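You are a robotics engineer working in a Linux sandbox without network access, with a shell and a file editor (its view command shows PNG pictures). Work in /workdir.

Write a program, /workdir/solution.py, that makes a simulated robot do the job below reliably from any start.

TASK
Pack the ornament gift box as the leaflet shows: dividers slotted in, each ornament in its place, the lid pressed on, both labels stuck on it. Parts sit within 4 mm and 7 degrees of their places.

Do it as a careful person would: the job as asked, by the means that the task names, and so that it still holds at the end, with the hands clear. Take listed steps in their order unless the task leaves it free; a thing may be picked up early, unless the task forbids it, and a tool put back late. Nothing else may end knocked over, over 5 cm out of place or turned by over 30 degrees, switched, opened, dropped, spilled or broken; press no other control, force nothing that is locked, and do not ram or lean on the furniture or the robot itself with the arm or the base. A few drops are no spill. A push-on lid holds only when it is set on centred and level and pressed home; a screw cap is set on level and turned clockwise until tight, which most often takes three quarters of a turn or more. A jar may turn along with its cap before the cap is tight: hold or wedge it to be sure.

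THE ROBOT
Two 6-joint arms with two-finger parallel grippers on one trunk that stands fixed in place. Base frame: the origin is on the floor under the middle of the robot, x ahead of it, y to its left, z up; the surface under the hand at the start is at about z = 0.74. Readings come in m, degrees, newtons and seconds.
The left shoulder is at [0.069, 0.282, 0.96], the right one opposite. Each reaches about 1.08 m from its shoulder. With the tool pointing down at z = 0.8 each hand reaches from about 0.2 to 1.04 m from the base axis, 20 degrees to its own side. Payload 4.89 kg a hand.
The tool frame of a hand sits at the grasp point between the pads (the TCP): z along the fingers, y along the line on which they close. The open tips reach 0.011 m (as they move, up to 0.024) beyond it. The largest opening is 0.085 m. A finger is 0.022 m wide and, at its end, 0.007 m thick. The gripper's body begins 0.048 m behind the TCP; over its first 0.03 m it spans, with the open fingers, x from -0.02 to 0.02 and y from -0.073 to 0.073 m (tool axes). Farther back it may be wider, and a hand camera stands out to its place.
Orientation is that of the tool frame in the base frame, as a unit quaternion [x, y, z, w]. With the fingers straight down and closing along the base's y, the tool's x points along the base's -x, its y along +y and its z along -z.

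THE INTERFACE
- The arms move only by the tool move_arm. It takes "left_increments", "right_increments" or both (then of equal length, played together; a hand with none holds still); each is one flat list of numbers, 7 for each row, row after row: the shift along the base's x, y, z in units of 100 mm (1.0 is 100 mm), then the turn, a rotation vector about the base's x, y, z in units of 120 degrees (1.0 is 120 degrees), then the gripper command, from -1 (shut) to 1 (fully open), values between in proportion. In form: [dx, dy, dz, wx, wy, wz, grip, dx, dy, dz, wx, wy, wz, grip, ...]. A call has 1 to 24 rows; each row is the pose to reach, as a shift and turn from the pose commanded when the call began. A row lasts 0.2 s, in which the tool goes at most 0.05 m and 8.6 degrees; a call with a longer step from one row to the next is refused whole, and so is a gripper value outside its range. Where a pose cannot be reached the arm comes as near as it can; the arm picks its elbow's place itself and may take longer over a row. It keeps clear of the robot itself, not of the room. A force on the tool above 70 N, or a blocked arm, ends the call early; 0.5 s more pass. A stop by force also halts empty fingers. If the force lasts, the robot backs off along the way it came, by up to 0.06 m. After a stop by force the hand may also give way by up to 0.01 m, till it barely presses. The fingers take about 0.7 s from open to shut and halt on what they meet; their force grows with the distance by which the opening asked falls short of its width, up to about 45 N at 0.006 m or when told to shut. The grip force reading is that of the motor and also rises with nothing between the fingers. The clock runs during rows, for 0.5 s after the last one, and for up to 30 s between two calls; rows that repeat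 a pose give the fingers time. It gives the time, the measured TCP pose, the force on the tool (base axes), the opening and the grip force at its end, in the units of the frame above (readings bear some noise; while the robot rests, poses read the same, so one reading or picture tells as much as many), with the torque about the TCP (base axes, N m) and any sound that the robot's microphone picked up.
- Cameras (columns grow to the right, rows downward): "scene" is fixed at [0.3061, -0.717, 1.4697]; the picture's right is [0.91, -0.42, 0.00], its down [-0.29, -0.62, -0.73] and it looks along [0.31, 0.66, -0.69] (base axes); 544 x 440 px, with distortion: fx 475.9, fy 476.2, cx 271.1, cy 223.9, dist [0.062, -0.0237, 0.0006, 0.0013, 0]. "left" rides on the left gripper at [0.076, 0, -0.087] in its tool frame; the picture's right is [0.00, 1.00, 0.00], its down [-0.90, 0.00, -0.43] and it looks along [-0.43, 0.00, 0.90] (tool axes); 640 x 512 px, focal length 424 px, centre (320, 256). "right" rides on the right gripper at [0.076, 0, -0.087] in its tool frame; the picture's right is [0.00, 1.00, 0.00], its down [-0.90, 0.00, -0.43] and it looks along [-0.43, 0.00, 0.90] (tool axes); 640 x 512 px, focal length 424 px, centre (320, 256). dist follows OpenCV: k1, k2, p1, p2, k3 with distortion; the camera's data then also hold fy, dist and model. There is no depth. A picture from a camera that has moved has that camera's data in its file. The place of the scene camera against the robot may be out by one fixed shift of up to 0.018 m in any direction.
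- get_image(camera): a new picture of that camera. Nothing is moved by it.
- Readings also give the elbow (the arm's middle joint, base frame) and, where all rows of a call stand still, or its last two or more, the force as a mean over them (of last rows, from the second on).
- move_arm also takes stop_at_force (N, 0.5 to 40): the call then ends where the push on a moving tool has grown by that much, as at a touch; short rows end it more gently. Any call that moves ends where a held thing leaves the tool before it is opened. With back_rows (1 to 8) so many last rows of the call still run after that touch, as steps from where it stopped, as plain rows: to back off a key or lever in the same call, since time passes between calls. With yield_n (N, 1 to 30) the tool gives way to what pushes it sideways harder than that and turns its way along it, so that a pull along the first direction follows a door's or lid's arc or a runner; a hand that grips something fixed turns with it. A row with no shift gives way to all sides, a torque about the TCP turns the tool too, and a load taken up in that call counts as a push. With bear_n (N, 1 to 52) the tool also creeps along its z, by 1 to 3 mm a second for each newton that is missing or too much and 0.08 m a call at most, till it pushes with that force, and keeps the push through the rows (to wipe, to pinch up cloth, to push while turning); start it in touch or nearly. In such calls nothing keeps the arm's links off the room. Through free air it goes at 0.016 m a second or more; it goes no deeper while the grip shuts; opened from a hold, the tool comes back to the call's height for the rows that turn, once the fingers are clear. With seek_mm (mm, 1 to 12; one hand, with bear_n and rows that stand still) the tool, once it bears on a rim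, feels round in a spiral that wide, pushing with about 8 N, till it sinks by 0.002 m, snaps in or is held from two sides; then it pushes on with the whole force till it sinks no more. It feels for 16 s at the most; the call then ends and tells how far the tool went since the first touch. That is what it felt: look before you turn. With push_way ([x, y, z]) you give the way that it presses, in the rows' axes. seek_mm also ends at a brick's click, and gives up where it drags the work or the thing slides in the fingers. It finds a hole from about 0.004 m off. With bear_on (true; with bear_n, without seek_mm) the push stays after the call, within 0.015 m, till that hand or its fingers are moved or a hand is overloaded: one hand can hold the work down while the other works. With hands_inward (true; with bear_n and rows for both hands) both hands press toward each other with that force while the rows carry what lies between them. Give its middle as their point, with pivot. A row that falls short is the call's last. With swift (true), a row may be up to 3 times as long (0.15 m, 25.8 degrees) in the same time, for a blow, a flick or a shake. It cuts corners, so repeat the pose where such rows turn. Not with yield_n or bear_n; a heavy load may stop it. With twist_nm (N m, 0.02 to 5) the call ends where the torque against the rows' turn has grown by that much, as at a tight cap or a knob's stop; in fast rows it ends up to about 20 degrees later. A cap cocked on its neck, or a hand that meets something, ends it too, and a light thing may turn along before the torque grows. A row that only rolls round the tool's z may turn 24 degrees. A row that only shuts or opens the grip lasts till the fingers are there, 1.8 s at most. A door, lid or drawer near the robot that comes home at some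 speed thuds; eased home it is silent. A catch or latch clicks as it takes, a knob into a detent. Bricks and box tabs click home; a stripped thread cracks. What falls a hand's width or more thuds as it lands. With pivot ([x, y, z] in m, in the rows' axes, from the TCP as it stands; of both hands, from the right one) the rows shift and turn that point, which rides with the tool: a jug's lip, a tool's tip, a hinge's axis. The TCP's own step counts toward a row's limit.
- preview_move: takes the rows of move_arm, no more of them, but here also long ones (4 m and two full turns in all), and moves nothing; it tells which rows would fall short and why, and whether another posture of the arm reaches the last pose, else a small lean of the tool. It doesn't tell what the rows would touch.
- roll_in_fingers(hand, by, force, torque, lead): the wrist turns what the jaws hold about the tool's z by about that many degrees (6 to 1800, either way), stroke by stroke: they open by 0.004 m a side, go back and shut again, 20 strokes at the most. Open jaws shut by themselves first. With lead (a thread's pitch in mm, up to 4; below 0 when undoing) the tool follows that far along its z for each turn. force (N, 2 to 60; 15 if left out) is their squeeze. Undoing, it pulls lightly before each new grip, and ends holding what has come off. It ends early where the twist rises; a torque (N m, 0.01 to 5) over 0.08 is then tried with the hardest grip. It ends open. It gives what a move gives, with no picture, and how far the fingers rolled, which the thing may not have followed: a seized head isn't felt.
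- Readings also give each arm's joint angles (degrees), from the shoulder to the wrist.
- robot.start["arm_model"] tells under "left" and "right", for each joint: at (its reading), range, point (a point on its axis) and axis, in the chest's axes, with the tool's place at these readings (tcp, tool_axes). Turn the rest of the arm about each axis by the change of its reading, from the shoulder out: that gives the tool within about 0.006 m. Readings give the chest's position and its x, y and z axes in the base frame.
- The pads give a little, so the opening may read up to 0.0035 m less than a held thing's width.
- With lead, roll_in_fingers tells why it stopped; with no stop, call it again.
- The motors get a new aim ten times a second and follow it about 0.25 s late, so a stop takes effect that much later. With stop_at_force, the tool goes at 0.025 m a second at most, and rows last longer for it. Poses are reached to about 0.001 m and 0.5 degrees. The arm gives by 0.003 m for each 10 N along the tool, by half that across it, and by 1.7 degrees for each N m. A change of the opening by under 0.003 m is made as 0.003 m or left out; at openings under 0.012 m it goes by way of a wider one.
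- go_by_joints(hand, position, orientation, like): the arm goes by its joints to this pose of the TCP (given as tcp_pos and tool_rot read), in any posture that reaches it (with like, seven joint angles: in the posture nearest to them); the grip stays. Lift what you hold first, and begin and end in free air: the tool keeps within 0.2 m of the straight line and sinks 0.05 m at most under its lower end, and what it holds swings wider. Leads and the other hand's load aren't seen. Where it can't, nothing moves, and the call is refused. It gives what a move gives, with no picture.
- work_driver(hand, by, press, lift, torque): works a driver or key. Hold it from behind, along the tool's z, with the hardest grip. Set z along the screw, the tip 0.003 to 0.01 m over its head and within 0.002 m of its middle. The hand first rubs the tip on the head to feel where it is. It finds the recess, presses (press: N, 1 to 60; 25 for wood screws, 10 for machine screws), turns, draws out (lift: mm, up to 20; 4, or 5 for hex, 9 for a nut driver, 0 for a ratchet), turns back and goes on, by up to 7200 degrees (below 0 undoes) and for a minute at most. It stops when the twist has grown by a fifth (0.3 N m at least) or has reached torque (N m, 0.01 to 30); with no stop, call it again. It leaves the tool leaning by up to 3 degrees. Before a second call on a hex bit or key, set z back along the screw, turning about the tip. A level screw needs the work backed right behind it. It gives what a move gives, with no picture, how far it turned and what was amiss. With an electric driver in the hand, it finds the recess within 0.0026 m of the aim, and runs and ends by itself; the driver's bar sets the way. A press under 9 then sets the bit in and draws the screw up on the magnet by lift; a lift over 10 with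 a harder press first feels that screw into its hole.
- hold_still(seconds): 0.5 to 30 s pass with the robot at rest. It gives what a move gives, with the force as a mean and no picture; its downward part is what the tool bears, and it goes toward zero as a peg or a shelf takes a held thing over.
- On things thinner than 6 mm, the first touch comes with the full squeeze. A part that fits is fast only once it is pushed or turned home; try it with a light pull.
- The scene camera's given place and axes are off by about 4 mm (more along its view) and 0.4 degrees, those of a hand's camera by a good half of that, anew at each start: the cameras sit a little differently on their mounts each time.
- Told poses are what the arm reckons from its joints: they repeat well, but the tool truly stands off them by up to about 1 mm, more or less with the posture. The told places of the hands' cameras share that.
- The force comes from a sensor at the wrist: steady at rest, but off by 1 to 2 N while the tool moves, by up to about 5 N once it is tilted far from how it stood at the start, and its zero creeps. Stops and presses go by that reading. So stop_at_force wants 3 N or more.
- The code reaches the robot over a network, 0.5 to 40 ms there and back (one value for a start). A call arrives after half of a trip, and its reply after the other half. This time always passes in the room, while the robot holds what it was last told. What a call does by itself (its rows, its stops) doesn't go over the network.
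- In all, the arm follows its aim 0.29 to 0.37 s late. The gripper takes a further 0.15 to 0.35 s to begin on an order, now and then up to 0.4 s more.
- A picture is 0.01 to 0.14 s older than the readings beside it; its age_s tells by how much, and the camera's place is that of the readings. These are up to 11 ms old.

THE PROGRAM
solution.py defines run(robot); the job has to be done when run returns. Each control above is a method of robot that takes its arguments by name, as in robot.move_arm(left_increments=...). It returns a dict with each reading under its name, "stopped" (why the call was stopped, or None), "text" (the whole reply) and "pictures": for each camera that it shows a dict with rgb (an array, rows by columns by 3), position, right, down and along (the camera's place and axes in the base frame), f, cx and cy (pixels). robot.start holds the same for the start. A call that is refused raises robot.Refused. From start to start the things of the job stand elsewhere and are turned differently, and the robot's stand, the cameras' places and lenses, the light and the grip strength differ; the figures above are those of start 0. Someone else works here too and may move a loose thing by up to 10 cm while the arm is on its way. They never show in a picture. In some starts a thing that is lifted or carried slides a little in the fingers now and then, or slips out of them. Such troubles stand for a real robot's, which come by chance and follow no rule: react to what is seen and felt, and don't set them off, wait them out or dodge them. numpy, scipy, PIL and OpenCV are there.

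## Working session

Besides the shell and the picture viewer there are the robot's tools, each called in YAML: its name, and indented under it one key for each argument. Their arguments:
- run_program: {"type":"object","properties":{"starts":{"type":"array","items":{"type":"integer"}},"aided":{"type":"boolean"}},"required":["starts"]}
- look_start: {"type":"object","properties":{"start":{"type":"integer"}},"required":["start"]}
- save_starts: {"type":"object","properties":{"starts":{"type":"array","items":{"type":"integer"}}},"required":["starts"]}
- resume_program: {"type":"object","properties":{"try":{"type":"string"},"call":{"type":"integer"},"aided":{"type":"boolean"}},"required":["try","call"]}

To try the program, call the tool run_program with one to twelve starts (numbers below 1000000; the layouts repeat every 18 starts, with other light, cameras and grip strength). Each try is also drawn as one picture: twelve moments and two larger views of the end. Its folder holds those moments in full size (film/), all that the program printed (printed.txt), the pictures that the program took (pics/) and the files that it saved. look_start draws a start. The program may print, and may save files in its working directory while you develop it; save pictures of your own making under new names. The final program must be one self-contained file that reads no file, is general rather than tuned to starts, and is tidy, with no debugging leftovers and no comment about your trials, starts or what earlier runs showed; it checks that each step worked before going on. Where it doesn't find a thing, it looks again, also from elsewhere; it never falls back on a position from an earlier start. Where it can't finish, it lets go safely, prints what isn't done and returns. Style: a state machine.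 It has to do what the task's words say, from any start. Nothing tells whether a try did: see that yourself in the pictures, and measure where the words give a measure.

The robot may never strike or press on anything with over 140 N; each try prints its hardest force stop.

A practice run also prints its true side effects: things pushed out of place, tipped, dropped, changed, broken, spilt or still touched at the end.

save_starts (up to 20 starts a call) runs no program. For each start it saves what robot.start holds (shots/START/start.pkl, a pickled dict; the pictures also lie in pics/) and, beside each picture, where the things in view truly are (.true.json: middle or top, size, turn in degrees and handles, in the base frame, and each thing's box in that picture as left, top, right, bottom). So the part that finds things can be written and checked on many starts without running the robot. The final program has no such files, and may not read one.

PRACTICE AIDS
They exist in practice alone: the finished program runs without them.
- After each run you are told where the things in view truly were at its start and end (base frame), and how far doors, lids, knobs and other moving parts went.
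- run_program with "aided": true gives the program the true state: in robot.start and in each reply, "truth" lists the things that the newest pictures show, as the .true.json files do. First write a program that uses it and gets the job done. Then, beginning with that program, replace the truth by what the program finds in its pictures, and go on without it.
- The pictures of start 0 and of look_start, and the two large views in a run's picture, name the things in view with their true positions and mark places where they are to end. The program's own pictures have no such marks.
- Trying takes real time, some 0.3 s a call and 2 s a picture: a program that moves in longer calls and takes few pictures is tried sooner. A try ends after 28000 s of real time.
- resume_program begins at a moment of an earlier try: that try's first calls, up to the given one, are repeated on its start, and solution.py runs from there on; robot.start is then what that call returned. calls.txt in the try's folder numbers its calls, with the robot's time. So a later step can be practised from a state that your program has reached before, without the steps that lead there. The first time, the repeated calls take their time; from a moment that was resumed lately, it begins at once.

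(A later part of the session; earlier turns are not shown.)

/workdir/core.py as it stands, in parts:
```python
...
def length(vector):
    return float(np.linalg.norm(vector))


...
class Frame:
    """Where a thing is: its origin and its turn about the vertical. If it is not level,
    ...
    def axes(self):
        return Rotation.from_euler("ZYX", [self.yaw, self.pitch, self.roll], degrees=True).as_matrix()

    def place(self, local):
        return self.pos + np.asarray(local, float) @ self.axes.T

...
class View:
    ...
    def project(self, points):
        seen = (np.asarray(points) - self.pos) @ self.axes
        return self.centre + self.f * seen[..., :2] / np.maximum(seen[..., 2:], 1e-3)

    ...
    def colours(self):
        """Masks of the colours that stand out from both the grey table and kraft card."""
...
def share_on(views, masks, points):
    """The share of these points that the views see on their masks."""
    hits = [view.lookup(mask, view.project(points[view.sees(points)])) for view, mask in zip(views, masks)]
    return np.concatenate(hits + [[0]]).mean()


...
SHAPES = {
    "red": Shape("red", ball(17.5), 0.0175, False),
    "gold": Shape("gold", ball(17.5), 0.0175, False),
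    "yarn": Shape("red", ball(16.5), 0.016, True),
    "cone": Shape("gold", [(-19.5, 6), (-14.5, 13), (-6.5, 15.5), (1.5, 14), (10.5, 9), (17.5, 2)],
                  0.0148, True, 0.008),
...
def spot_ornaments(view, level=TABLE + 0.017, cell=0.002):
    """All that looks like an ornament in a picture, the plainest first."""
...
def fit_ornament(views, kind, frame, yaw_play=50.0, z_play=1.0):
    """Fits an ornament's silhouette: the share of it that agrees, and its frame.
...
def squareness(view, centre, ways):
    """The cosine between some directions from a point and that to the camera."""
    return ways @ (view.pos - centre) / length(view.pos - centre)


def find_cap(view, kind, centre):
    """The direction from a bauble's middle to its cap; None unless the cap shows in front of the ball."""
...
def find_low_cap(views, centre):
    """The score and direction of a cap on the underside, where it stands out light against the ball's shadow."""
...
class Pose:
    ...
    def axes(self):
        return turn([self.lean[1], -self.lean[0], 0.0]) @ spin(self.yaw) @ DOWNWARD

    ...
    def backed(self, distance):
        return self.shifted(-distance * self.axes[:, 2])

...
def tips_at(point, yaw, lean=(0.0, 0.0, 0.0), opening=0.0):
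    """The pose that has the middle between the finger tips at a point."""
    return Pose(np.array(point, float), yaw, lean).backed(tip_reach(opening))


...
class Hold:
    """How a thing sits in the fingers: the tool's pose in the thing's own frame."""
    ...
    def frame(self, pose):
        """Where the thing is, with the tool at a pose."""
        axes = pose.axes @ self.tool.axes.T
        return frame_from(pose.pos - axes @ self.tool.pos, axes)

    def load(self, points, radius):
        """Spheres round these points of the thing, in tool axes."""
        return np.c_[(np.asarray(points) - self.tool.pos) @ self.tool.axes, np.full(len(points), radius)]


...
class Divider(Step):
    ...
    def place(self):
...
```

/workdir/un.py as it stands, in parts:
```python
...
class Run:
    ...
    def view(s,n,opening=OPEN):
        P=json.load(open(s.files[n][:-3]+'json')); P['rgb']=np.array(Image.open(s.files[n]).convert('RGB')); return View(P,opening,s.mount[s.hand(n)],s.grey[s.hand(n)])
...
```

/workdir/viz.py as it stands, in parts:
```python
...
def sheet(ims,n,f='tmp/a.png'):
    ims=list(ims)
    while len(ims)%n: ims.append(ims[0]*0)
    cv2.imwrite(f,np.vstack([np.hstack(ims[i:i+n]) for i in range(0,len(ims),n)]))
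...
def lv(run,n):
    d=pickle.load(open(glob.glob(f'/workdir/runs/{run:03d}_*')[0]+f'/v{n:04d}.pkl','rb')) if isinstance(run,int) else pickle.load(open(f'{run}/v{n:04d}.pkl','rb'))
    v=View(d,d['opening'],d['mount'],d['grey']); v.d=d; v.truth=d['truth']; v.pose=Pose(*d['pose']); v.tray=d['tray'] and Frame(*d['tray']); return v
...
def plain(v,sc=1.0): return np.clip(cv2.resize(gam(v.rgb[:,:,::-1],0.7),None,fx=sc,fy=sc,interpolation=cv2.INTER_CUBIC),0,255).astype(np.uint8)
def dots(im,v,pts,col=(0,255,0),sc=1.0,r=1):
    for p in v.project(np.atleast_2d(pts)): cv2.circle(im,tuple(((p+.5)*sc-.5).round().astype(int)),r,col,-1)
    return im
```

```bash
cd /workdir && cat src/27_ornaments.py
```

```text
# ------------------------------------------------------------------ seeing ornaments

@dataclass
class Shape:
    """An ornament as a body of revolution about its own x, lying on its side."""
    colour: str
    profile: list          # (place along x, radius) in millimetres
    rest: float            # height of its middle over what it lies on
    rough: bool = None     # tells it from the other round thing of its colour
    gaps: float = 0.0      # size of the gaps between its coloured parts

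    @cached_property
    def points(self):
        angles = np.radians(np.arange(0, 360, 10))
        return MM * np.array([(s, r * np.cos(a), r * np.sin(a)) for s, r in self.profile for a in angles])

    @property
    def half(self):
        return self.points.max(0)


def ball(radius):
    return [(radius * np.cos(a), radius * np.sin(a)) for a in np.radians(np.arange(0, 181, 10))]


SHAPES = {
    "red": Shape("red", ball(17.5), 0.0175, False),
    "gold": Shape("gold", ball(17.5), 0.0175, False),
    "yarn": Shape("red", ball(16.5), 0.016, True),
    "cone": Shape("gold", [(-19.5, 6), (-14.5, 13), (-6.5, 15.5), (1.5, 14), (10.5, 9), (17.5, 2)],
                  0.0148, True, 0.008),
    "cinnamon": Shape("brown", [(-50, 13), (50, 13)], 0.012, gaps=0.011),
    "sprig": Shape("green", [(-48, 5), (-36, 12), (0, 14), (28, 13), (40, 5)], 0.014, gaps=0.007),
    "bow": Shape("red", ball(22.5), 0.04, True, 0.006),
}
BERRIES = MM * np.array([(-19.3, 3.4, 11), (-1.5, 4.2, 11), (5.1, -7.3, 11), (17.8, 3.2, 11), (24.3, 3.5, 11)])
SPECKS = {"brown": 0.003, "gold": 0.0013}       # size of the stray bits of these colours on the tray
BAUBLES = ("red", "gold")
BALLS = BAUBLES + ("yarn",)


@dataclass(eq=False)
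class Thing:
    kind: str
    frame: Frame
    blur: float = 1.0      # the less, the better it was seen

    def extent(self):
        """Points round its outline."""
        half = SHAPES[self.kind].half
        return self.frame.place(corners((-half[0], 0, half[0]), (-half[1], half[1]), (0.0,)))


def disc(size):
    return cv2.getStructuringElement(cv2.MORPH_ELLIPSE, (int(size) | 1,) * 2)


def solid(view, shape, point):
    """The mask of a shape's colour, with its gaps filled as is right for a thing at that point."""
    mask = view.colours[shape.colour].astype(np.uint8)
    if shape.colour in SPECKS:
        mask = cv2.morphologyEx(mask, cv2.MORPH_OPEN, disc(SPECKS[shape.colour] * view.scale(point)))
    return cv2.morphologyEx(mask, cv2.MORPH_CLOSE, disc(max(shape.gaps, 0.002) * view.scale(point)))


def is_rough(view, point):
    """Whether a round thing shows dark gaps all over."""
    offsets = 0.011 * view.scale(point) * np.dstack(np.meshgrid(*[span(1, 0.05)] * 2))
    patch = cv2.GaussianBlur(np.log(view.sample(view.rgb[..., 0], view.project(point) + offsets) + 10), (0, 0), 1)
    return np.median(cv2.morphologyEx(patch, cv2.MORPH_BLACKHAT, disc(9))) > 0.01


def stencil(shape, yaw, cell):
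    """A kernel that gives the share of a shape that is coloured, less half that of its surround."""
    offsets = span(shape.half[0] + 0.012, cell)
    local = np.dstack([*np.meshgrid(offsets, offsets, indexing="ij"), np.zeros((len(offsets),) * 2)]) @ spin(yaw)
    places, radii = MM * np.array(sorted(shape.profile)).T
    inside = np.abs(local[..., 1]) < np.interp(local[..., 0], places, radii, left=-1, right=-1) - MM
    margin, around = (cv2.dilate(inside.astype(np.uint8), disc(2 * w / cell)) > 0 for w in (0.005, 0.01))
    around &= ~margin
    return (inside / inside.sum() - 0.5 * around / around.sum()).astype(np.float32)


def spot_ornaments(view, level=TABLE + 0.017, cell=0.002):
    """All that looks like an ornament in a picture, the plainest first."""
    rows, columns = view.clear.shape
    covered = view.on_level(corners((0, columns), (0, rows), (0,))[:, :2], level)
    low, high = np.maximum(covered.min(0)[:2], (0.15, -0.75)), np.minimum(covered.max(0)[:2], (1.3, 0.8))
    xs, ys = np.arange(low[0], high[0], cell), np.arange(low[1], high[1], cell)
    grid = np.dstack([*np.meshgrid(xs, ys, indexing="ij"), np.full((len(xs), len(ys)), level)])
    pixels = view.project(grid)
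    seen, found = view.lookup(view.clear, pixels), []
    for kind, shape in SHAPES.items():
        mask = solid(view, shape, view.on_level(view.centre, level)).astype(np.float32)
        plan = view.sample(mask, pixels) * seen
        yaws = np.arange(0, 180, 7.5) if shape.half[0] > 0.03 else [0.0]
        scores = np.array([cv2.filter2D(plan, -1, stencil(shape, yaw, cell)) for yaw in yaws])
        best = scores.max(0)
        for i, j in np.argwhere((best > 0.5) & (best == cv2.dilate(best, disc(0.02 / cell)))):
            if shape.rough is None or shape.rough == is_rough(view, grid[i, j]):
                found.append((best[i, j], Thing(kind, Frame(grid[i, j], float(yaws[scores[:, i, j].argmax()])))))
    things = []
    for _, thing in sorted(found, key=lambda f: -f[0]):
        if all((np.abs(t.frame.local(thing.frame.pos)) > SHAPES[t.kind].half + 0.006).any() for t in things):
            thing.blur = length(view.pos - thing.frame.pos) + (not view.sees(thing.extent()).all())
            things.append(thing)
    return things


def depth_outside(mask):
    """For each pixel, how far it lies outside the mask; negative inside."""
    outside, inside = (cv2.distanceTransform(m, cv2.DIST_L2, cv2.DIST_MASK_PRECISE) for m in (1 - mask, mask))
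    return cv2.GaussianBlur(np.where(mask > 0, 0.5 - inside, outside - 0.5), (0, 0), 1)


def silhouette(view, points, count=90):
    """Points at even steps along the outline that a convex body shows."""
    pixels = view.project(points)
    ring = cv2.convexHull(pixels.astype(np.float32), returnPoints=False)[:, 0]
    ring = np.r_[ring, ring[0]]
    run = np.r_[0, np.cumsum(np.linalg.norm(np.diff(pixels[ring], axis=0), axis=1))]
    steps = np.linspace(0, run[-1], count, endpoint=False)
    return np.column_stack([np.interp(steps, run, values) for values in points[ring].T])


def fit_ornament(views, kind, frame, yaw_play=50.0, z_play=1.0):
    """Fits an ornament's silhouette: the share of it that agrees, and its frame.
    The plays tell by how many degrees and millimetres the given frame may be out."""
    shape, start, change = SHAPES[kind], frame, np.zeros(5)
    maps = [depth_outside(solid(view, shape, frame.pos)) / (MM * view.scale(frame.pos)) for view in views]
    stiffness = np.repeat([0.02, 0.02, 1 / yaw_play, 1 / z_play, 2.0], 8) / 8 ** 0.5
    for loss, scale in (("soft_l1", 2.0), ("soft_l1", 1.0), ("cauchy", 1.0), ("cauchy", 1.0)):
        rims = [silhouette(view, frame.place(shape.points)) for view in views]
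        rims = [frame.local(rim[view.sees(rim)]) for view, rim in zip(views, rims)]

        def errors(x):
            moved = start.moved(x[:4])
            parts = [map_coordinates(m, v.project(moved.place(rim)).T[::-1], order=1, mode="nearest") - x[4]
                     for v, m, rim in zip(views, maps, rims)]
            return np.concatenate(parts + [stiffness * np.repeat(x, 8)])

        result = least_squares(errors, change, loss=loss, f_scale=scale, ftol=1e-3)
        change, frame = result.x, start.moved(result.x[:4])
    misses = np.abs(result.fun[:-len(stiffness)])
    filled = share_on(views, [depths < 0 for depths in maps], frame.place(0.6 * shape.points))
    return filled * (misses < 1 + shape.gaps / 0.005).sum() / max(len(misses), 30), frame


def match_berries(views, frame):
    """The share of a sprig's berries that show where they should, and the frame in which they do."""
    maps = [cv2.GaussianBlur(v.colours["red"].astype(np.float32), (0, 0), 0.0015 * v.scale(frame.pos)) for v in views]
    best = (0.0, frame)
    for reach, step, yaws in ((0.012, 0.0015, np.r_[span(12, 3), 180 + span(12, 3)]), (0.002, 0.0005, span(3, 0.5))):
        heights = span(reach / 3, step) if len(views) > 1 else (0.0,)
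        spots = best[1].pos + corners(span(reach, step), span(reach, step), heights)
        for yaw in best[1].yaw + yaws:
            berries = spots[:, None] + BERRIES @ spin(yaw).T
            score = np.mean([v.sample(m, v.project(berries)).mean(1) for v, m in zip(views, maps)], 0)
            if score.max() > best[0]:
                best = (float(score.max()), Frame(spots[score.argmax()], float(yaw)))
    return best


def berry_side(view, frame):
    """The level direction in which a sprig's berries point; None if they are on top."""
    if match_berries([view], frame)[0] > 0.65:
        return None
    spots = corners(span(0.03, MM), span(0.018, MM), (0.005,))
    red = view.lookup(view.colours["red"], view.project(frame.place(spots)))
    return heading(frame.yaw + (90 if spots[red, 1].sum() > 0 else -90))


def sphere_points(count=3000):
    heights, angles = np.linspace(-1, 1, count), np.arange(count) * np.pi * (3 - 5 ** 0.5)
    return np.column_stack([np.sqrt(1 - heights ** 2) * wave(angles) for wave in (np.cos, np.sin)] + [heights])


def squareness(view, centre, ways):
    """The cosine between some directions from a point and that to the camera."""
    return ways @ (view.pos - centre) / length(view.pos - centre)


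def find_cap(view, kind, centre):
    """The direction from a bauble's middle to its cap; None unless the cap shows in front of the ball."""
    ways = sphere_points()
    ways = ways[squareness(view, centre, ways) > 0.45]
    bare = view.colours["silver"] & ~view.colours[SHAPES[kind].colour]
    spot = disc(0.0085 * view.scale(centre)).astype(np.float32)
    shares = cv2.filter2D(bare.astype(np.float32), -1, spot / spot.sum())
    score = view.lookup(shares, view.project(centre + 0.019 * ways))
    score *= view.lookup(bare, view.project(centre + 0.0175 * ways))
    if score.max() < 0.55:
        return None
    way = ways[score > score.max() - 0.05].mean(0)
    return way / length(way)


def find_low_cap(views, centre):
    """The score and direction of a cap on the underside, where it stands out light against the ball's shadow."""
    ways = sphere_points()
    ways = ways[(ways[:, 2] > -0.68) & (ways[:, 2] < -0.4)]
    score = -0.1 * (ways[:, 2] + 0.65)
    for view in views:
        sight = (view.pos - centre) / length(view.pos - centre)
        radial = ways - np.outer(ways @ sight, sight)
        radial /= np.linalg.norm(radial, axis=1, keepdims=True)

        def lightness(radius, angles):
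            points = [centre + radius * radial @ turn(angle * sight) for angle in angles]
            return np.log(view.sample(view.smooth, view.project(points)).mean(-1) + 10)

        cap = lightness(0.0192, span(8, 4))
        beside = np.minimum(*lightness(0.0192, (-21, 21)))
        bump = np.minimum(cap - lightness(0.023, span(8, 4)), cap - beside).clip(0, 0.3).mean(0)
        score += (bump - 0.02) * np.interp(np.abs(ways @ sight - 0.1), (0.4, 0.65), (1, 0))
    return score.max(), ways[score.argmax()]
```

```bash
cd /workdir && cat > t_218.py <<'E'
from un import *
R=Run('106_start218',(460,19,175))
ns=[n for n in R.ns if 300<=n<=365]
ims=[]
for n in ns:
    im=plain(R.view(n),0.62); cv2.putText(im,str(n),(5,20),0,.6,(0,255,0),2); ims.append(im)
sheet(ims,4); print(ns)
E
python3 t_218.py; awk 'NR>=295 && NR<=330' runs/106_start218/calls.txt | tr '\n' ';'
```

```text
[305, 312, 314, 316, 324, 331, 333, 335, 337, 346, 349, 351, 353, 355, 358]
295 586.0 s move_arm;296 586.0 s get_image;297 589.6 s move_arm;298 589.7 s get_image;299 594.3 s move_arm;300 594.3 s get_image;301 595.9 s move_arm;302 596.7 s move_arm;303 599.1 s move_arm;304 600.8 s move_arm;305 601.8 s move_arm;306 603.6 s move_arm;307 607.5 s move_arm;308 610.8 s move_arm;309 610.8 s get_image;310 613.2 s move_arm;311 613.2 s get_image;312 617.7 s move_arm;313 617.7 s get_image;314 621.8 s move_arm;315 621.9 s get_image;316 625.6 s move_arm;317 625.7 s get_image;318 631.1 s move_arm;319 633.3 s move_arm;320 633.4 s get_image;321 635.1 s move_arm;322 635.9 s move_arm;323 638.4 s move_arm;324 640.0 s move_arm;325 641.0 s move_arm;326 642.9 s move_arm;327 647.3 s move_arm;328 647.4 s get_image;329 648.5 s move_arm;330 650.3 s move_arm;
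```

View /workdir/tmp/a.png

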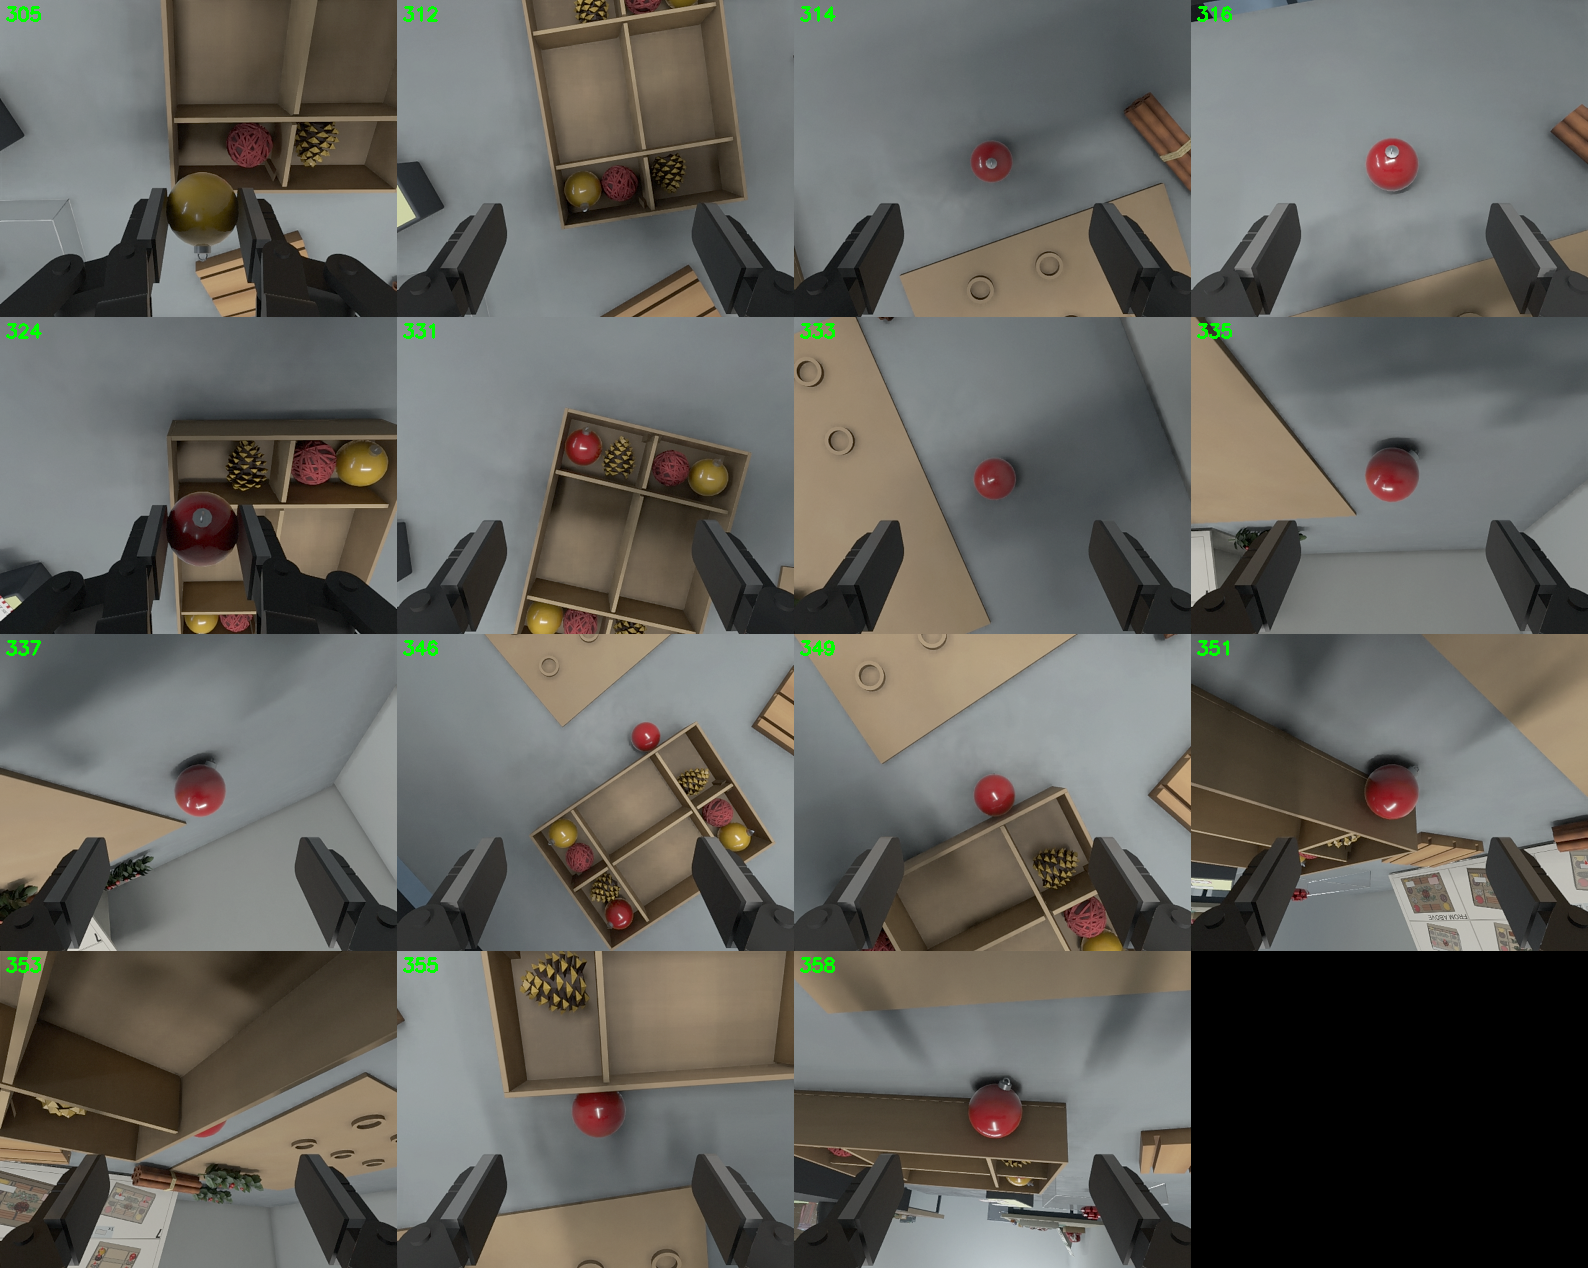

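```bash
cd /workdir && cat > t_218.py <<'E'
from un import *
R=Run('106_start218',(460,19,175))
ns=[n for n in R.ns if 358<=n<=392]+[n for n in R.ns if 490<=n<=510]
ims=[]
for n in ns:
    im=plain(R.view(n),0.62); cv2.putText(im,str(n),(5,20),0,.6,(0,255,0),2); ims.append(im)
sheet(ims,4); print(ns)
E
python3 t_218.py
```

```text
[358, 367, 373, 375, 377, 385, 387, 491, 494, 496, 504, 507]
```

View /workdir/tmp/a.png

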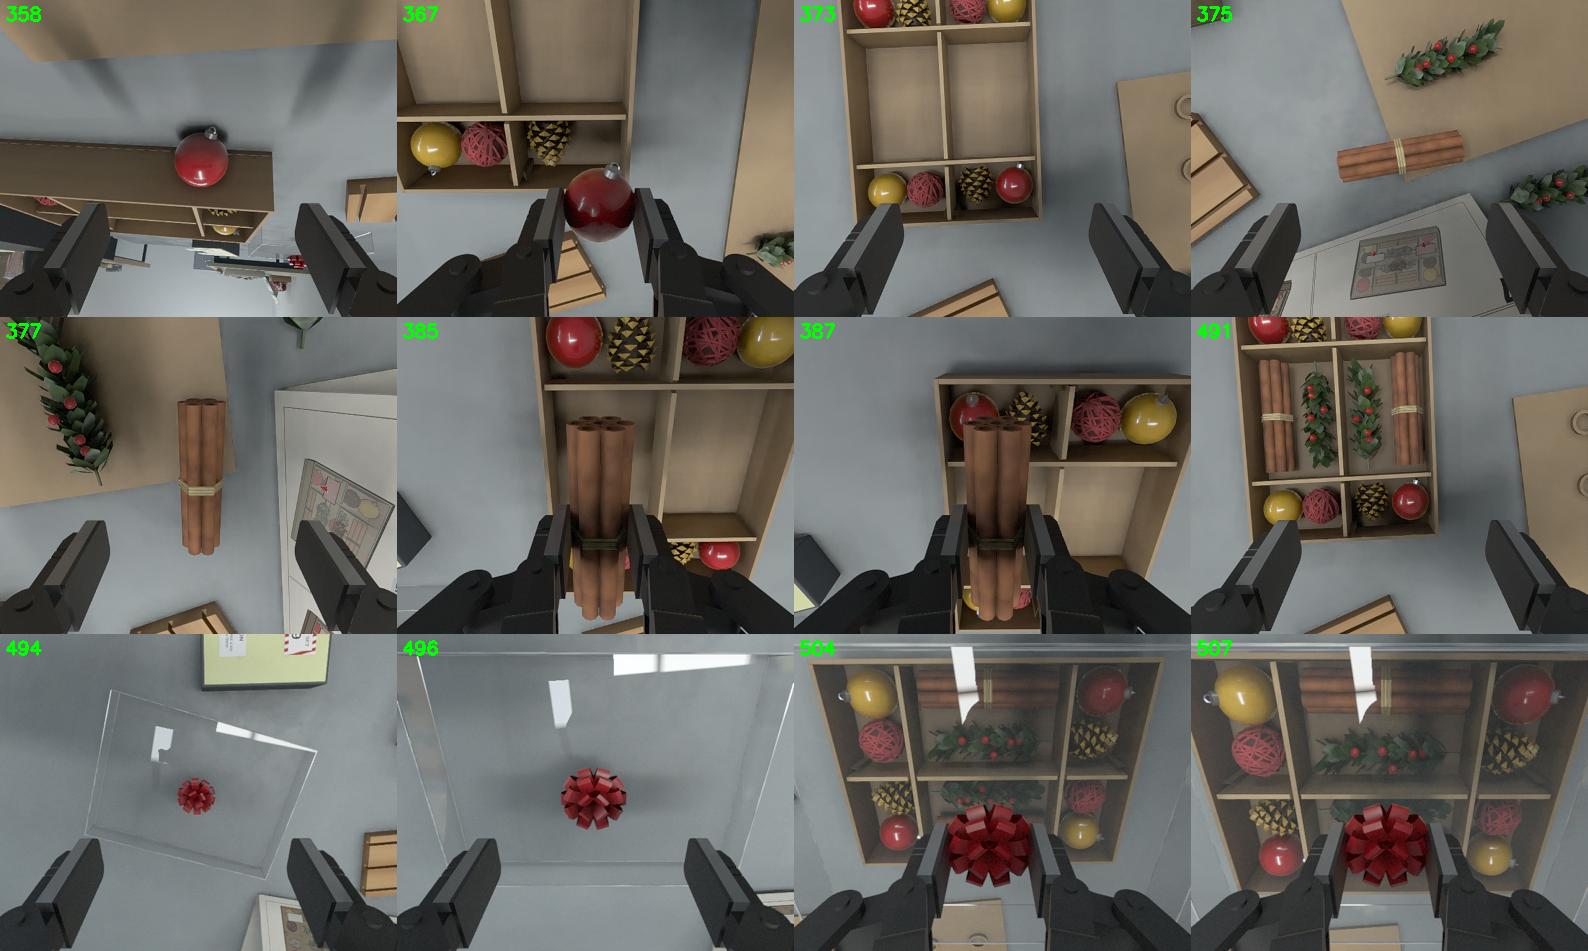

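```bash
cd /workdir && cat > t_218b.py <<'E'
from un import *
R=Run('106_start218',(460,19,175))
v=R.view(349); t=min((t for t in spot_ornaments(v) if t.kind=='red'),key=lambda t:length(v.project(t.frame.pos)-v.centre))
sh,f=fit_ornament([v],'red',t.frame,z_play=.3); print(sh,f.pos); vs=[v]
for n in (351,353,355,358):
    vs.append(R.view(n)); sh,g=fit_ornament(vs,'red',f,z_play=3); c=(g if sh>.5 else f).pos
    w=vs[-1]; pts=Frame(c,0).place(.8*SHAPES['red'].points)
    print(n,'share %.2f'%sh,c,find_cap(w,'red',c),find_low_cap(vs,c),'fill',share_on([w],[w.colours['red']],pts))
E
python3 t_218b.py; cat src/50_steps.py; grep -n "def share_on" -A8 core.py
```

```text
0.9824817518248176 [0.533 0.109 0.757]
351 share 0.90 [0.533 0.109 0.759] None (np.float64(0.09275696789077538), array([ 0.275,  0.733, -0.623])) fill 0.948905109489051
353 share 0.45 [0.533 0.109 0.757] None (np.float64(0.15087836534410926), array([-0.268, -0.692, -0.671])) fill 0.004379562043795621
355 share 0.52 [0.533 0.109 0.759] None (np.float64(0.2605564223491466), array([-0.654, -0.641, -0.402])) fill 0.9313868613138686
358 share 0.59 [0.533 0.109 0.76 ] None (np.float64(0.3653399143695195), array([ 0.3  ,  0.689, -0.659])) fill 0.9751824817518249


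# ------------------------------------------------------------------ the steps of the job

class State(Enum):
    FIND = "find"           # measure the part from close by
    SEARCH = "search"       # look over the whole table again
    PICK = "pick"
    MAKE_ROOM = "make_room"  # drag it to where the fingers can get round it
    TURN_UP = "turn_up"     # roll it until the right side is up
    SET_ASIDE = "set_aside"  # put it down where it can be taken in a better way
    HAND_OVER = "hand_over"
    PLACE = "place"
    CHECK = "check"
    CORRECT = "correct"
    RECOVER = "recover"
    WAIT = "wait"           # for an earlier step, which has to be done again
    DONE = "done"


@dataclass
class Move:
    """How a part is to be taken and held; with `aside`, it goes there instead of to its place."""
    arm: Arm
    pick: Pose
    opening: float
    hold: Hold
    aside: Frame = None
    turn: float = 0.0       # of a part that fits both ways round


class Step:
    """One step of the leaflet. Each state is a method that returns the next state."""
    vital = True            # the later steps make no sense without it

    def __init__(self, bench, name):
        self.bench, self.name = bench, name
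        self.move = None
        self.over = False
        self.flaw = None    # what is amiss with it although it is over
        self.visits = Counter()

    def search(self):
        self.bench.survey()
        for view in self.bench.views:
            self.bench.note(view)
        return State.FIND

    def recover(self):
        arm = self.bench.arm
        if arm.pose.pos[2] < CRUISE - 0.03:
            arm.retreat(arm.pose.backed(0.05))
        if arm.load is not None and arm.holds:
            return State.PLACE
        arm.load = None
        return State.CHECK

    def judge(self, distance, angle):
        """Notes it if the part is too far from its place, in millimetres or degrees."""
        if distance > 4 or abs(angle) > 7:
            self.flaw = f"it seems to be {distance:.0f} mm and {abs(angle):.0f} degrees off its place"

    def let_go(self):
        for arm in self.bench.arms.values():
            if arm.load is not None and arm.holds:
                self.put_down(arm)

    def put_down(self, arm):
        """Puts what an arm holds on a bare part of the table."""
        bench = self.bench
        hold = Hold.of(Frame(arm.pose.pos, 0.0), arm.pose)
        blocks = np.vstack([bench.room(arm), bench.clutter()[1:]])
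        for spot, yaw in itertools.product(bench.free_spots(), sorted(span(180, 30), key=abs)):
            low = hold.pose(arm, Frame(spot + 0.026 * UP, yaw))
            if bench.is_free(arm, [low], arm.opening + 0.01, blocks) and self.can_go(arm, low.at_height(CRUISE)):
                bench.travel(arm, low.at_height(CRUISE))
                arm.touch(low, 4)
                arm.grip(arm.opening + 0.01)
                arm.go(arm.pose.backed(0.05), step=0.012)
                return
        raise Trouble("there is no room to put it down")

    def grasp_gap(self, arm, pick, opening, width, blocks):
        """How freely a hand can come down to a pick and close there."""
        return min(clearance(blocks, arm.spheres(pose, fingers)) for pose, fingers in (
            (pick, opening), (pick, width), (pick.backed(0.02), opening), (pick.backed(0.05), OPEN)))

    def can_go(self, arm, *goals):
        """Whether an arm can go to these poses one after the other."""
        path = [arm.pose]
        for goal in goals:
            way = self.bench.route(arm, goal, self.bench.room(arm), path[-1])
            if way is None:
                return False
            path += way
        return True

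    def hover(self):
        """Takes the open hand to just over the pick, and a picture from there."""
        self.bench.travel(self.move.arm, self.move.pick.backed(0.05), opening=OPEN, rest=2)
        return self.move.arm.look()

    def come_down(self):
        """Goes on from `hover` to the pick."""
        arm, pick = self.move.arm, self.move.pick
        arm.grip(self.move.opening)
        arm.go(pick.backed(0.035), rest=0)
        if arm.touch(pick, 6) and length(arm.pose.pos - pick.pos) > 0.0045:
            raise Trouble("the fingers met something on the way down")

    def take(self, squeeze, widths, points, radius):
        """Grips the part, which has spheres of that radius round its points."""
        arm = self.move.arm
        arm.squeeze(squeeze, self.move.pick)
        if not arm.holds and squeeze - 0.003 > widths[0]:
            arm.squeeze(squeeze - 0.0032, self.move.pick)
        if not (arm.holds and widths[0] < arm.opening < widths[1]):
            found = arm.opening
            arm.grip(self.move.opening)
            raise Trouble(f"the fingers closed to {found / MM:.1f} mm")
        arm.load = self.move.hold.load(points, radius)

    def lift(self):
        arm, pick = self.move.arm, self.move.pick
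        arm.go(pick.backed(0.06 if arm.joints(pick.backed(0.06)) else 0.05), step=0.012, rest=0)

    def show_tray(self, pose, **options):
        """Carries the part to a pose over the tray and measures the tray from there."""
        arm = self.move.arm
        self.bench.travel(arm, pose, rest=2, **options)
        if not arm.holds:
            raise Trouble("it has slipped out of the fingers")
        view = arm.look()
        if not self.bench.track_tray(view):
            arm.go(pose.shifted(-0.05 * heading(pose.yaw)), rest=2)
            behind = arm.look()
            arm.go(pose)
            if not self.bench.track_tray(view, behind):
                self.bench.refind_tray(arm)
                raise Trouble("the tray was not where it had been")
        return view

    def roomy_shifts(self, body, spine, blocks, reach):
        """Level shifts of a body of points that leave more room round some point of its spine; the best first."""
        blocks = blocks[blocks[:, 2] + blocks[:, 14] + blocks[:, 15] > body[:, 2].min() + 0.003]
        body = np.c_[body, np.zeros(len(body))]

        def room(shift):
            return min(0.055, max(clearance(blocks, np.r_[point + shift, 0.0][None]) for point in spine))

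        least, shifts = min(clearance(blocks, body), 0.0) - 0.0015, []
        for way in bearing(spine[-1] - spine[0]) + np.arange(0, 360, 15):
            for distance in np.arange(0.004, reach, 0.004):
                shift = distance * heading(way)
                if clearance(blocks, body + np.r_[shift, 0.0]) < least:
                    break
                shifts.append((room(shift) - 0.1 * distance, shift))
        return [shift for gain, shift in sorted(shifts, key=lambda s: -s[0]) if gain > room(0.0)]

    def drag(self, point, yaw, stroke, hold_tray, but=None):
        """Sets the shut finger tips down at a point, on a thing or behind it, and draws them sideways so that it
        slides or rolls along. False if the arms cannot do it."""
        bench = self.bench
        for lean, arm, twist in itertools.product((0, 20), bench.nearer_first(point), (0, 180)):
            blocks = np.vstack([bench.room(arm), bench.clutter(but)[1:]])
            start = arm.unwound(tips_at(point, yaw + twist, lean * heading(arm.outward(point))))
            path = [start.raised(0.003).shifted(share * stroke) for share in np.linspace(0, 1, 8)]
            if not (bench.is_free(arm, path + [path[0].raised(0.02)], 0.0, blocks)
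                    and self.can_go(arm, start.raised(0.025))):
                continue
            holding = hold_tray and self.holding_tray(arm, [path[0], path[-1], path[-1].raised(0.05)])
            if holding is None:
                continue
            bench.travel(arm, start.raised(0.025), opening=0.0, rest=3)
            arm.touch(start.raised(-0.006), 3, step=0.002)
            if holding:
                bench.travel(arm.partner, holding.raised(0.01), arm.pose, opening=0.0, rest=3)
                self.press(arm.partner)
            arm.wipe(stroke, 4)
            if holding:
                arm.partner.follow(holding.raised(0.05), step=0.01)
            bench.arm = arm
            return True
        return False

    def draw_tray_from(self, point):
        """Slides the tray a little away from a point beside it. False if there is no room for that."""
        bench, tray = self.bench, self.bench.tray
        inward = np.clip(tray.local(point), (-0.11, -0.08, 0), (0.11, 0.08, 0)) - flat(tray.local(point))
        body = tray.place(corners(span(0.112, 0.014), span(0.082, 0.0137), (-0.035,)))
        blocks = np.vstack([bench.clutter(but=tray)[1:], bench.leaflet_block()])
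        for distance, way in itertools.product((0.035, 0.018), (0, 30, -30, 55, -55)):
            stroke = distance * heading(tray.yaw + bearing(inward) + way)
            if clearance(blocks, np.c_[body + stroke, np.zeros(len(body))]) > 0.006:
                for cell in tray.place(corners((0.0,), (-0.04, 0.04), (FLOOR - RIM,))):
                    if self.drag(cell - stroke / 2, tray.yaw + 90, stroke, False):
                        bench.tray = replace(tray, pos=tray.pos + stroke)
                        return True
        return False

    def holding_tray(self, arm, poses):
        """A pose in which the other hand has its finger tips on the tray's rim, clear of an arm at these poses."""
        bench, other = self.bench, arm.partner
        blocks = np.vstack([bench.room(other, pose) for pose in poses] + [bench.clutter()])
        rim = np.vstack([corners((-0.1105, 0.1105), (-0.04, 0.04), (0.0,)),
                         corners((-0.085, 0.0, 0.085), (-0.0805, 0.0805), (0.0,))])
        points = sorted(bench.tray.place(rim), key=lambda point: length(point - other.park.pos))
        for lean, point, yaw in itertools.product((0, 20), points, span(135, 45)):
            inward = heading(bearing(poses[0].pos - point))
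            pose = other.unwound(tips_at(point, other.outward(point) + yaw, lean * inward))
            if (bench.is_free(other, [pose.raised(0.01), pose.raised(0.05)], 0.0, blocks)
                    and bench.route(other, pose.raised(0.01), blocks, other.park)):
                return pose
        return None

    def press(self, arm):
        """Leans the finger tips on what is under them, with some 15 N."""
        if not arm.touch(arm.pose.raised(-0.02), 8, step=0.002):
            raise Trouble("the fingers met nothing to press on")
        arm.follow(arm.pose.raised(-0.0065), step=0.0015, rest=4)

    def feel_top(self, arm, point, yaw, force):
        """Presses on a point with shut fingers: how much higher than expected it was found."""
        pose = arm.unwound(tips_at(point, yaw))
        self.bench.travel(arm, pose.raised(0.025), opening=0.0, rest=3)
        met = arm.touch(pose.raised(-0.009), force)
        height = arm.actual.pos[2] - pose.pos[2] if met else -np.inf
        arm.go(pose.raised(0.025), rest=0)
        return height


class Survey(Step):
    """Finds what stands on the table, and each hand camera's error on its mount."""

    def __init__(self, bench):
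        super().__init__(bench, "looking over the table")

    def find(self):
        bench = self.bench
        earlier = bench.views if self.visits[State.FIND] % 2 == 0 else []
        bench.survey()
        views = earlier + bench.views
        tray_score, tray = find_tray(views)
        leaflet_score, leaflet = find_leaflet(views)
        dispenser_score, dispenser = find_dispenser(views)
        rack_score, rack = find_rack(views, RACK, tray) if tray else (0.0, None)
        if tray_score < 0.19 or min(leaflet_score, dispenser_score, rack_score) < 0.11:
            return State.FIND
        bench.tray, bench.leaflet, bench.dispenser, bench.rack = tray, leaflet, dispenser, rack
        bench.left_wall = find_left_wall(views)
        for view in bench.views:
            bench.note(view)
        return State.CHECK

    def check(self):
        bench = self.bench
        for arm in bench.arms.values():
            views = []
            for side, height in ((-80, 0.19), (-80, 0.06), (80, 0.06), (80, 0.19)):
                yaw = arm.outward(bench.tray.pos) + side
                bench.travel(arm, Pose(bench.tray.pos + height * UP - 0.03 * heading(yaw), yaw), opening=OPEN, rest=2)
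                views.append(arm.look())
            shares, frames = zip(*(fit_at_any_depth(view, TRAY_FINE, bench.tray) for view in views))
            mount, frame, error = calibrate(views, TRAY_FINE, frames)
            if min(shares) < max(0.4, 0.6 - 0.05 * self.visits[State.CHECK]) or error > 0.5 or length(mount[:3]) > 15:
                bench.refind_tray(arm)
                return State.CHECK
            arm.mount, bench.tray = mount, frame
        Lid(bench).measure()
        return State.DONE

    def recover(self):
        return State.FIND
194:def share_on(views, masks, points):
195-    """The share of these points that the views see on their masks."""
196-    hits = [view.lookup(mask, view.project(points[view.sees(points)])) for view, mask in zip(views, masks)]
197-    return np.concatenate(hits + [[0]]).mean()
198-
199-
200-def table_grey(views):
201-    """The logarithm of the bare table's colour, as one camera sees it."""
202-    spots = corners(np.arange(0.35, 0.95, 0.005), np.arange(-0.5, 0.55, 0.005), (TABLE,))
```

```bash
cd /workdir && cat >> t_218b.py <<'E'
w=R.view(353); rng=np.random.default_rng(0)
for k in range(8):
    c=f.pos+rng.normal(0,.0015,3); print((c-f.pos)*1000,find_cap(w,'red',c))
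w=R.view(355); print('355 seen from',(w.pos-f.pos)/length(w.pos-f.pos),length(w.pos-f.pos))
w=R.view(358); print('358 seen from',(w.pos-f.pos)/length(w.pos-f.pos),length(w.pos-f.pos))
E
python3 t_218b.py; grep -n "def colours" -A32 core.py
```

```text
0.9824817518248176 [0.533 0.109 0.757]
351 share 0.90 [0.533 0.109 0.759] None (np.float64(0.09275696789077538), array([ 0.275,  0.733, -0.623])) fill 0.948905109489051
353 share 0.45 [0.533 0.109 0.757] None (np.float64(0.15087836534410926), array([-0.268, -0.692, -0.671])) fill 0.004379562043795621
355 share 0.52 [0.533 0.109 0.759] None (np.float64(0.2605564223491466), array([-0.654, -0.641, -0.402])) fill 0.9313868613138686
358 share 0.59 [0.533 0.109 0.76 ] None (np.float64(0.3653399143695195), array([ 0.3  ,  0.689, -0.659])) fill 0.9751824817518249
[ 0.189 -0.198  0.961] None
[ 0.157 -0.804  0.542] None
[ 1.956  1.421 -1.056] None
[-1.898 -0.935  0.062] None
[-3.488 -0.328 -1.869] None
[-1.098 -0.816 -0.474] None
[ 0.617  1.564 -0.193] None
[ 2.05  -0.998  0.527] None
355 seen from [-0.033 -0.269  0.963] 0.16992014734343952
358 seen from [0.169 0.895 0.413] 0.17145444907717686
179:    def colours(self):
180-        """Masks of the colours that stand out from both the grey table and kraft card."""
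181-        logs = np.log(self.smooth + 4) - self.grey
182-        warm, blue = logs[..., 0] - logs[..., 1], logs[..., 2] - logs[..., 1]
183-        redness, light = warm + 0.8 * blue, logs.max(-1)
184-        glare = (self.smooth[..., :2].min(-1) > 249) & (self.smooth[..., 2] < 248)
185-        return {"red": redness > 0.55,
186-                "brown": (redness > 0.11) & (redness <= 0.55) & (blue < -0.1),
187-                "gold": (redness < -0.15) & (warm > 0.06),
188-                "green": (redness < -0.13) & (warm <= 0.06) & (light < -0.25),
189-                "lime": (redness < -0.13) & (warm <= 0.06) & (light > 0.1) | glare,
190-                "kraft": (np.abs(redness) < 0.11) & (blue < -0.14),
191-                "silver": (np.abs(warm) < 0.13) & (np.abs(blue) < 0.2)}
192-
193-
194-def share_on(views, masks, points):
195-    """The share of these points that the views see on their masks."""
196-    hits = [view.lookup(mask, view.project(points[view.sees(points)])) for view, mask in zip(views, masks)]
197-    return np.concatenate(hits + [[0]]).mean()
198-
199-
200-def table_grey(views):
201-    """The logarithm of the bare table's colour, as one camera sees it."""
202-    spots = corners(np.arange(0.35, 0.95, 0.005), np.arange(-0.5, 0.55, 0.005), (TABLE,))
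203-    logs = np.vstack([np.log(v.lookup(v.smooth, v.project(spots[v.sees(spots)])) + 4) for v in views])
204-    coolness = logs[:, 2] - logs[:, 0]
205-    return np.median(logs[np.abs(coolness - np.percentile(coolness, 85)) < 0.08], 0)
206-
207-# ------------------------------------------------------------------ fitting outlines
208-
209-WARMER = np.array([1.0, 0.0, -1.0])
210-LIGHTER = np.array([0.33, 0.34, 0.33])
211-REDDER = np.array([1.0, 0.0, 0.0])
```

```bash
cd /workdir && cat > t_inhand.py <<'E'
from viz import *
import sys
ims=[]; 
for d in sorted(glob.glob('runs/105_*'))+sorted(glob.glob('runs/092_*')):
    for f in sorted(glob.glob(d+'/v*.pkl')):
        n=int(f[-8:-4])
        if not 200<n<420: continue
        D=pickle.load(open(f,'rb'))
        if 'bauble' not in D['tag'][0] or D['tag'][1]!='place' or D['opening']>.04: continue
        v=lv(d,n); kind='gold' if 'gold' in D['tag'][0] else 'red'
        hold=Hold(tips_at((0,0,0),0,(0,0,0),.035).backed(-.0045)); c=hold.frame(v.pose).pos
        sg=1 if 'first' in D['tag'][0] else -1
        exp=v.tray.axes@np.array([sg*np.sin(np.radians(48.5)),0,np.cos(np.radians(48.5))])
        cap=find_cap(v,kind,c); sq=squareness(v,c,exp)
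        pts=Frame(c,0).place(.8*SHAPES['red'].points)
        print(d[5:],n,kind,'sq %.2f'%sq,'fill %.2f'%share_on([v],[v.colours[kind]],pts),None if cap is None else 'off %.1f'%np.degrees(np.arccos(cap@exp)))
        p=v.project(c).astype(int); im=plain(v); dots(im,v,c+.02*exp); ims.append(im[p[1]-95:p[1]+95,p[0]-80:p[0]+80])
sheet(ims[:60],10)
E
python3 t_inhand.py | awk '{printf "%s; ", $0} NR%3==0{print ""}'
```

```text
105_start106 234 gold sq 0.97 fill 0.85 off 2.7; 105_start106 252 gold sq 0.11 fill 0.88 off 43.5; 105_start106 270 red sq 0.97 fill 0.92 off 3.1; 
105_start106 289 red sq 0.97 fill 0.94 off 3.6; 105_start107 235 gold sq 0.98 fill 0.90 off 4.6; 105_start107 254 gold sq 0.98 fill 0.91 off 2.0; 
105_start107 274 red sq 0.97 fill 0.82 off 2.0; 105_start107 315 red sq 0.08 fill 0.83 off 23.6; 105_start108 238 gold sq 0.98 fill 0.85 off 1.6; 
105_start108 257 gold sq 0.97 fill 0.91 off 0.2; 105_start108 275 red sq 0.97 fill 0.87 off 1.7; 105_start108 293 red sq 0.97 fill 0.92 off 2.2; 
105_start109 240 gold sq 0.98 fill 0.85 off 3.9; 105_start109 258 gold sq 0.98 fill 0.90 off 4.9; 105_start109 277 red sq 0.98 fill 0.85 off 1.2; 
105_start109 298 red sq 0.08 fill 0.93 off 30.5; 105_start110 255 gold sq 0.98 fill 0.85 off 2.8; 105_start110 273 gold sq 0.10 fill 0.83 off 28.4; 
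105_start110 291 red sq 0.97 fill 0.81 off 3.8; 105_start110 336 red sq 0.10 fill 0.90 None; 105_start111 247 gold sq 0.98 fill 0.90 off 4.2; 
105_start111 266 gold sq 0.98 fill 0.92 off 4.0; 105_start111 284 red sq 0.98 fill 0.92 off 2.4; 105_start111 302 red sq 0.10 fill 0.96 off 47.2; 
105_start112 263 gold sq 0.98 fill 0.82 off 10.2; 105_start112 282 gold sq 0.98 fill 0.93 off 5.9; 105_start112 300 red sq 0.98 fill 0.91 off 2.0; 
105_start112 318 red sq 0.98 fill 0.92 off 3.5; 105_start113 277 gold sq 0.98 fill 0.91 off 0.8; 105_start113 295 gold sq 0.10 fill 0.97 off 116.8; 
105_start113 313 red sq 0.98 fill 0.94 off 4.4; 105_start113 331 red sq 0.10 fill 0.94 off 40.6; 105_start114 235 gold sq 0.98 fill 0.82 off 3.0; 
105_start114 254 gold sq 0.98 fill 0.94 off 2.5; 105_start114 287 red sq 0.98 fill 0.85 off 1.6; 105_start114 305 red sq 0.07 fill 0.84 None; 
105_start115 246 gold sq 0.97 fill 0.89 off 2.9; 105_start115 265 gold sq 0.97 fill 0.94 off 2.5; 105_start115 283 red sq 0.97 fill 0.93 off 2.9; 
105_start115 301 red sq 0.97 fill 0.94 off 4.5; 105_start116 246 gold sq 0.10 fill 0.86 None; 105_start116 264 gold sq 0.97 fill 0.82 off 0.8; 
105_start116 283 red sq 0.97 fill 0.93 off 2.0; 105_start116 302 red sq 0.97 fill 0.79 off 2.3; 105_start117 253 gold sq 0.97 fill 0.94 off 7.2; 
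105_start117 277 gold sq 0.97 fill 0.77 off 1.7; 105_start117 297 red sq 0.97 fill 0.94 off 7.4; 105_start117 315 red sq 0.97 fill 0.85 off 1.7; 
```

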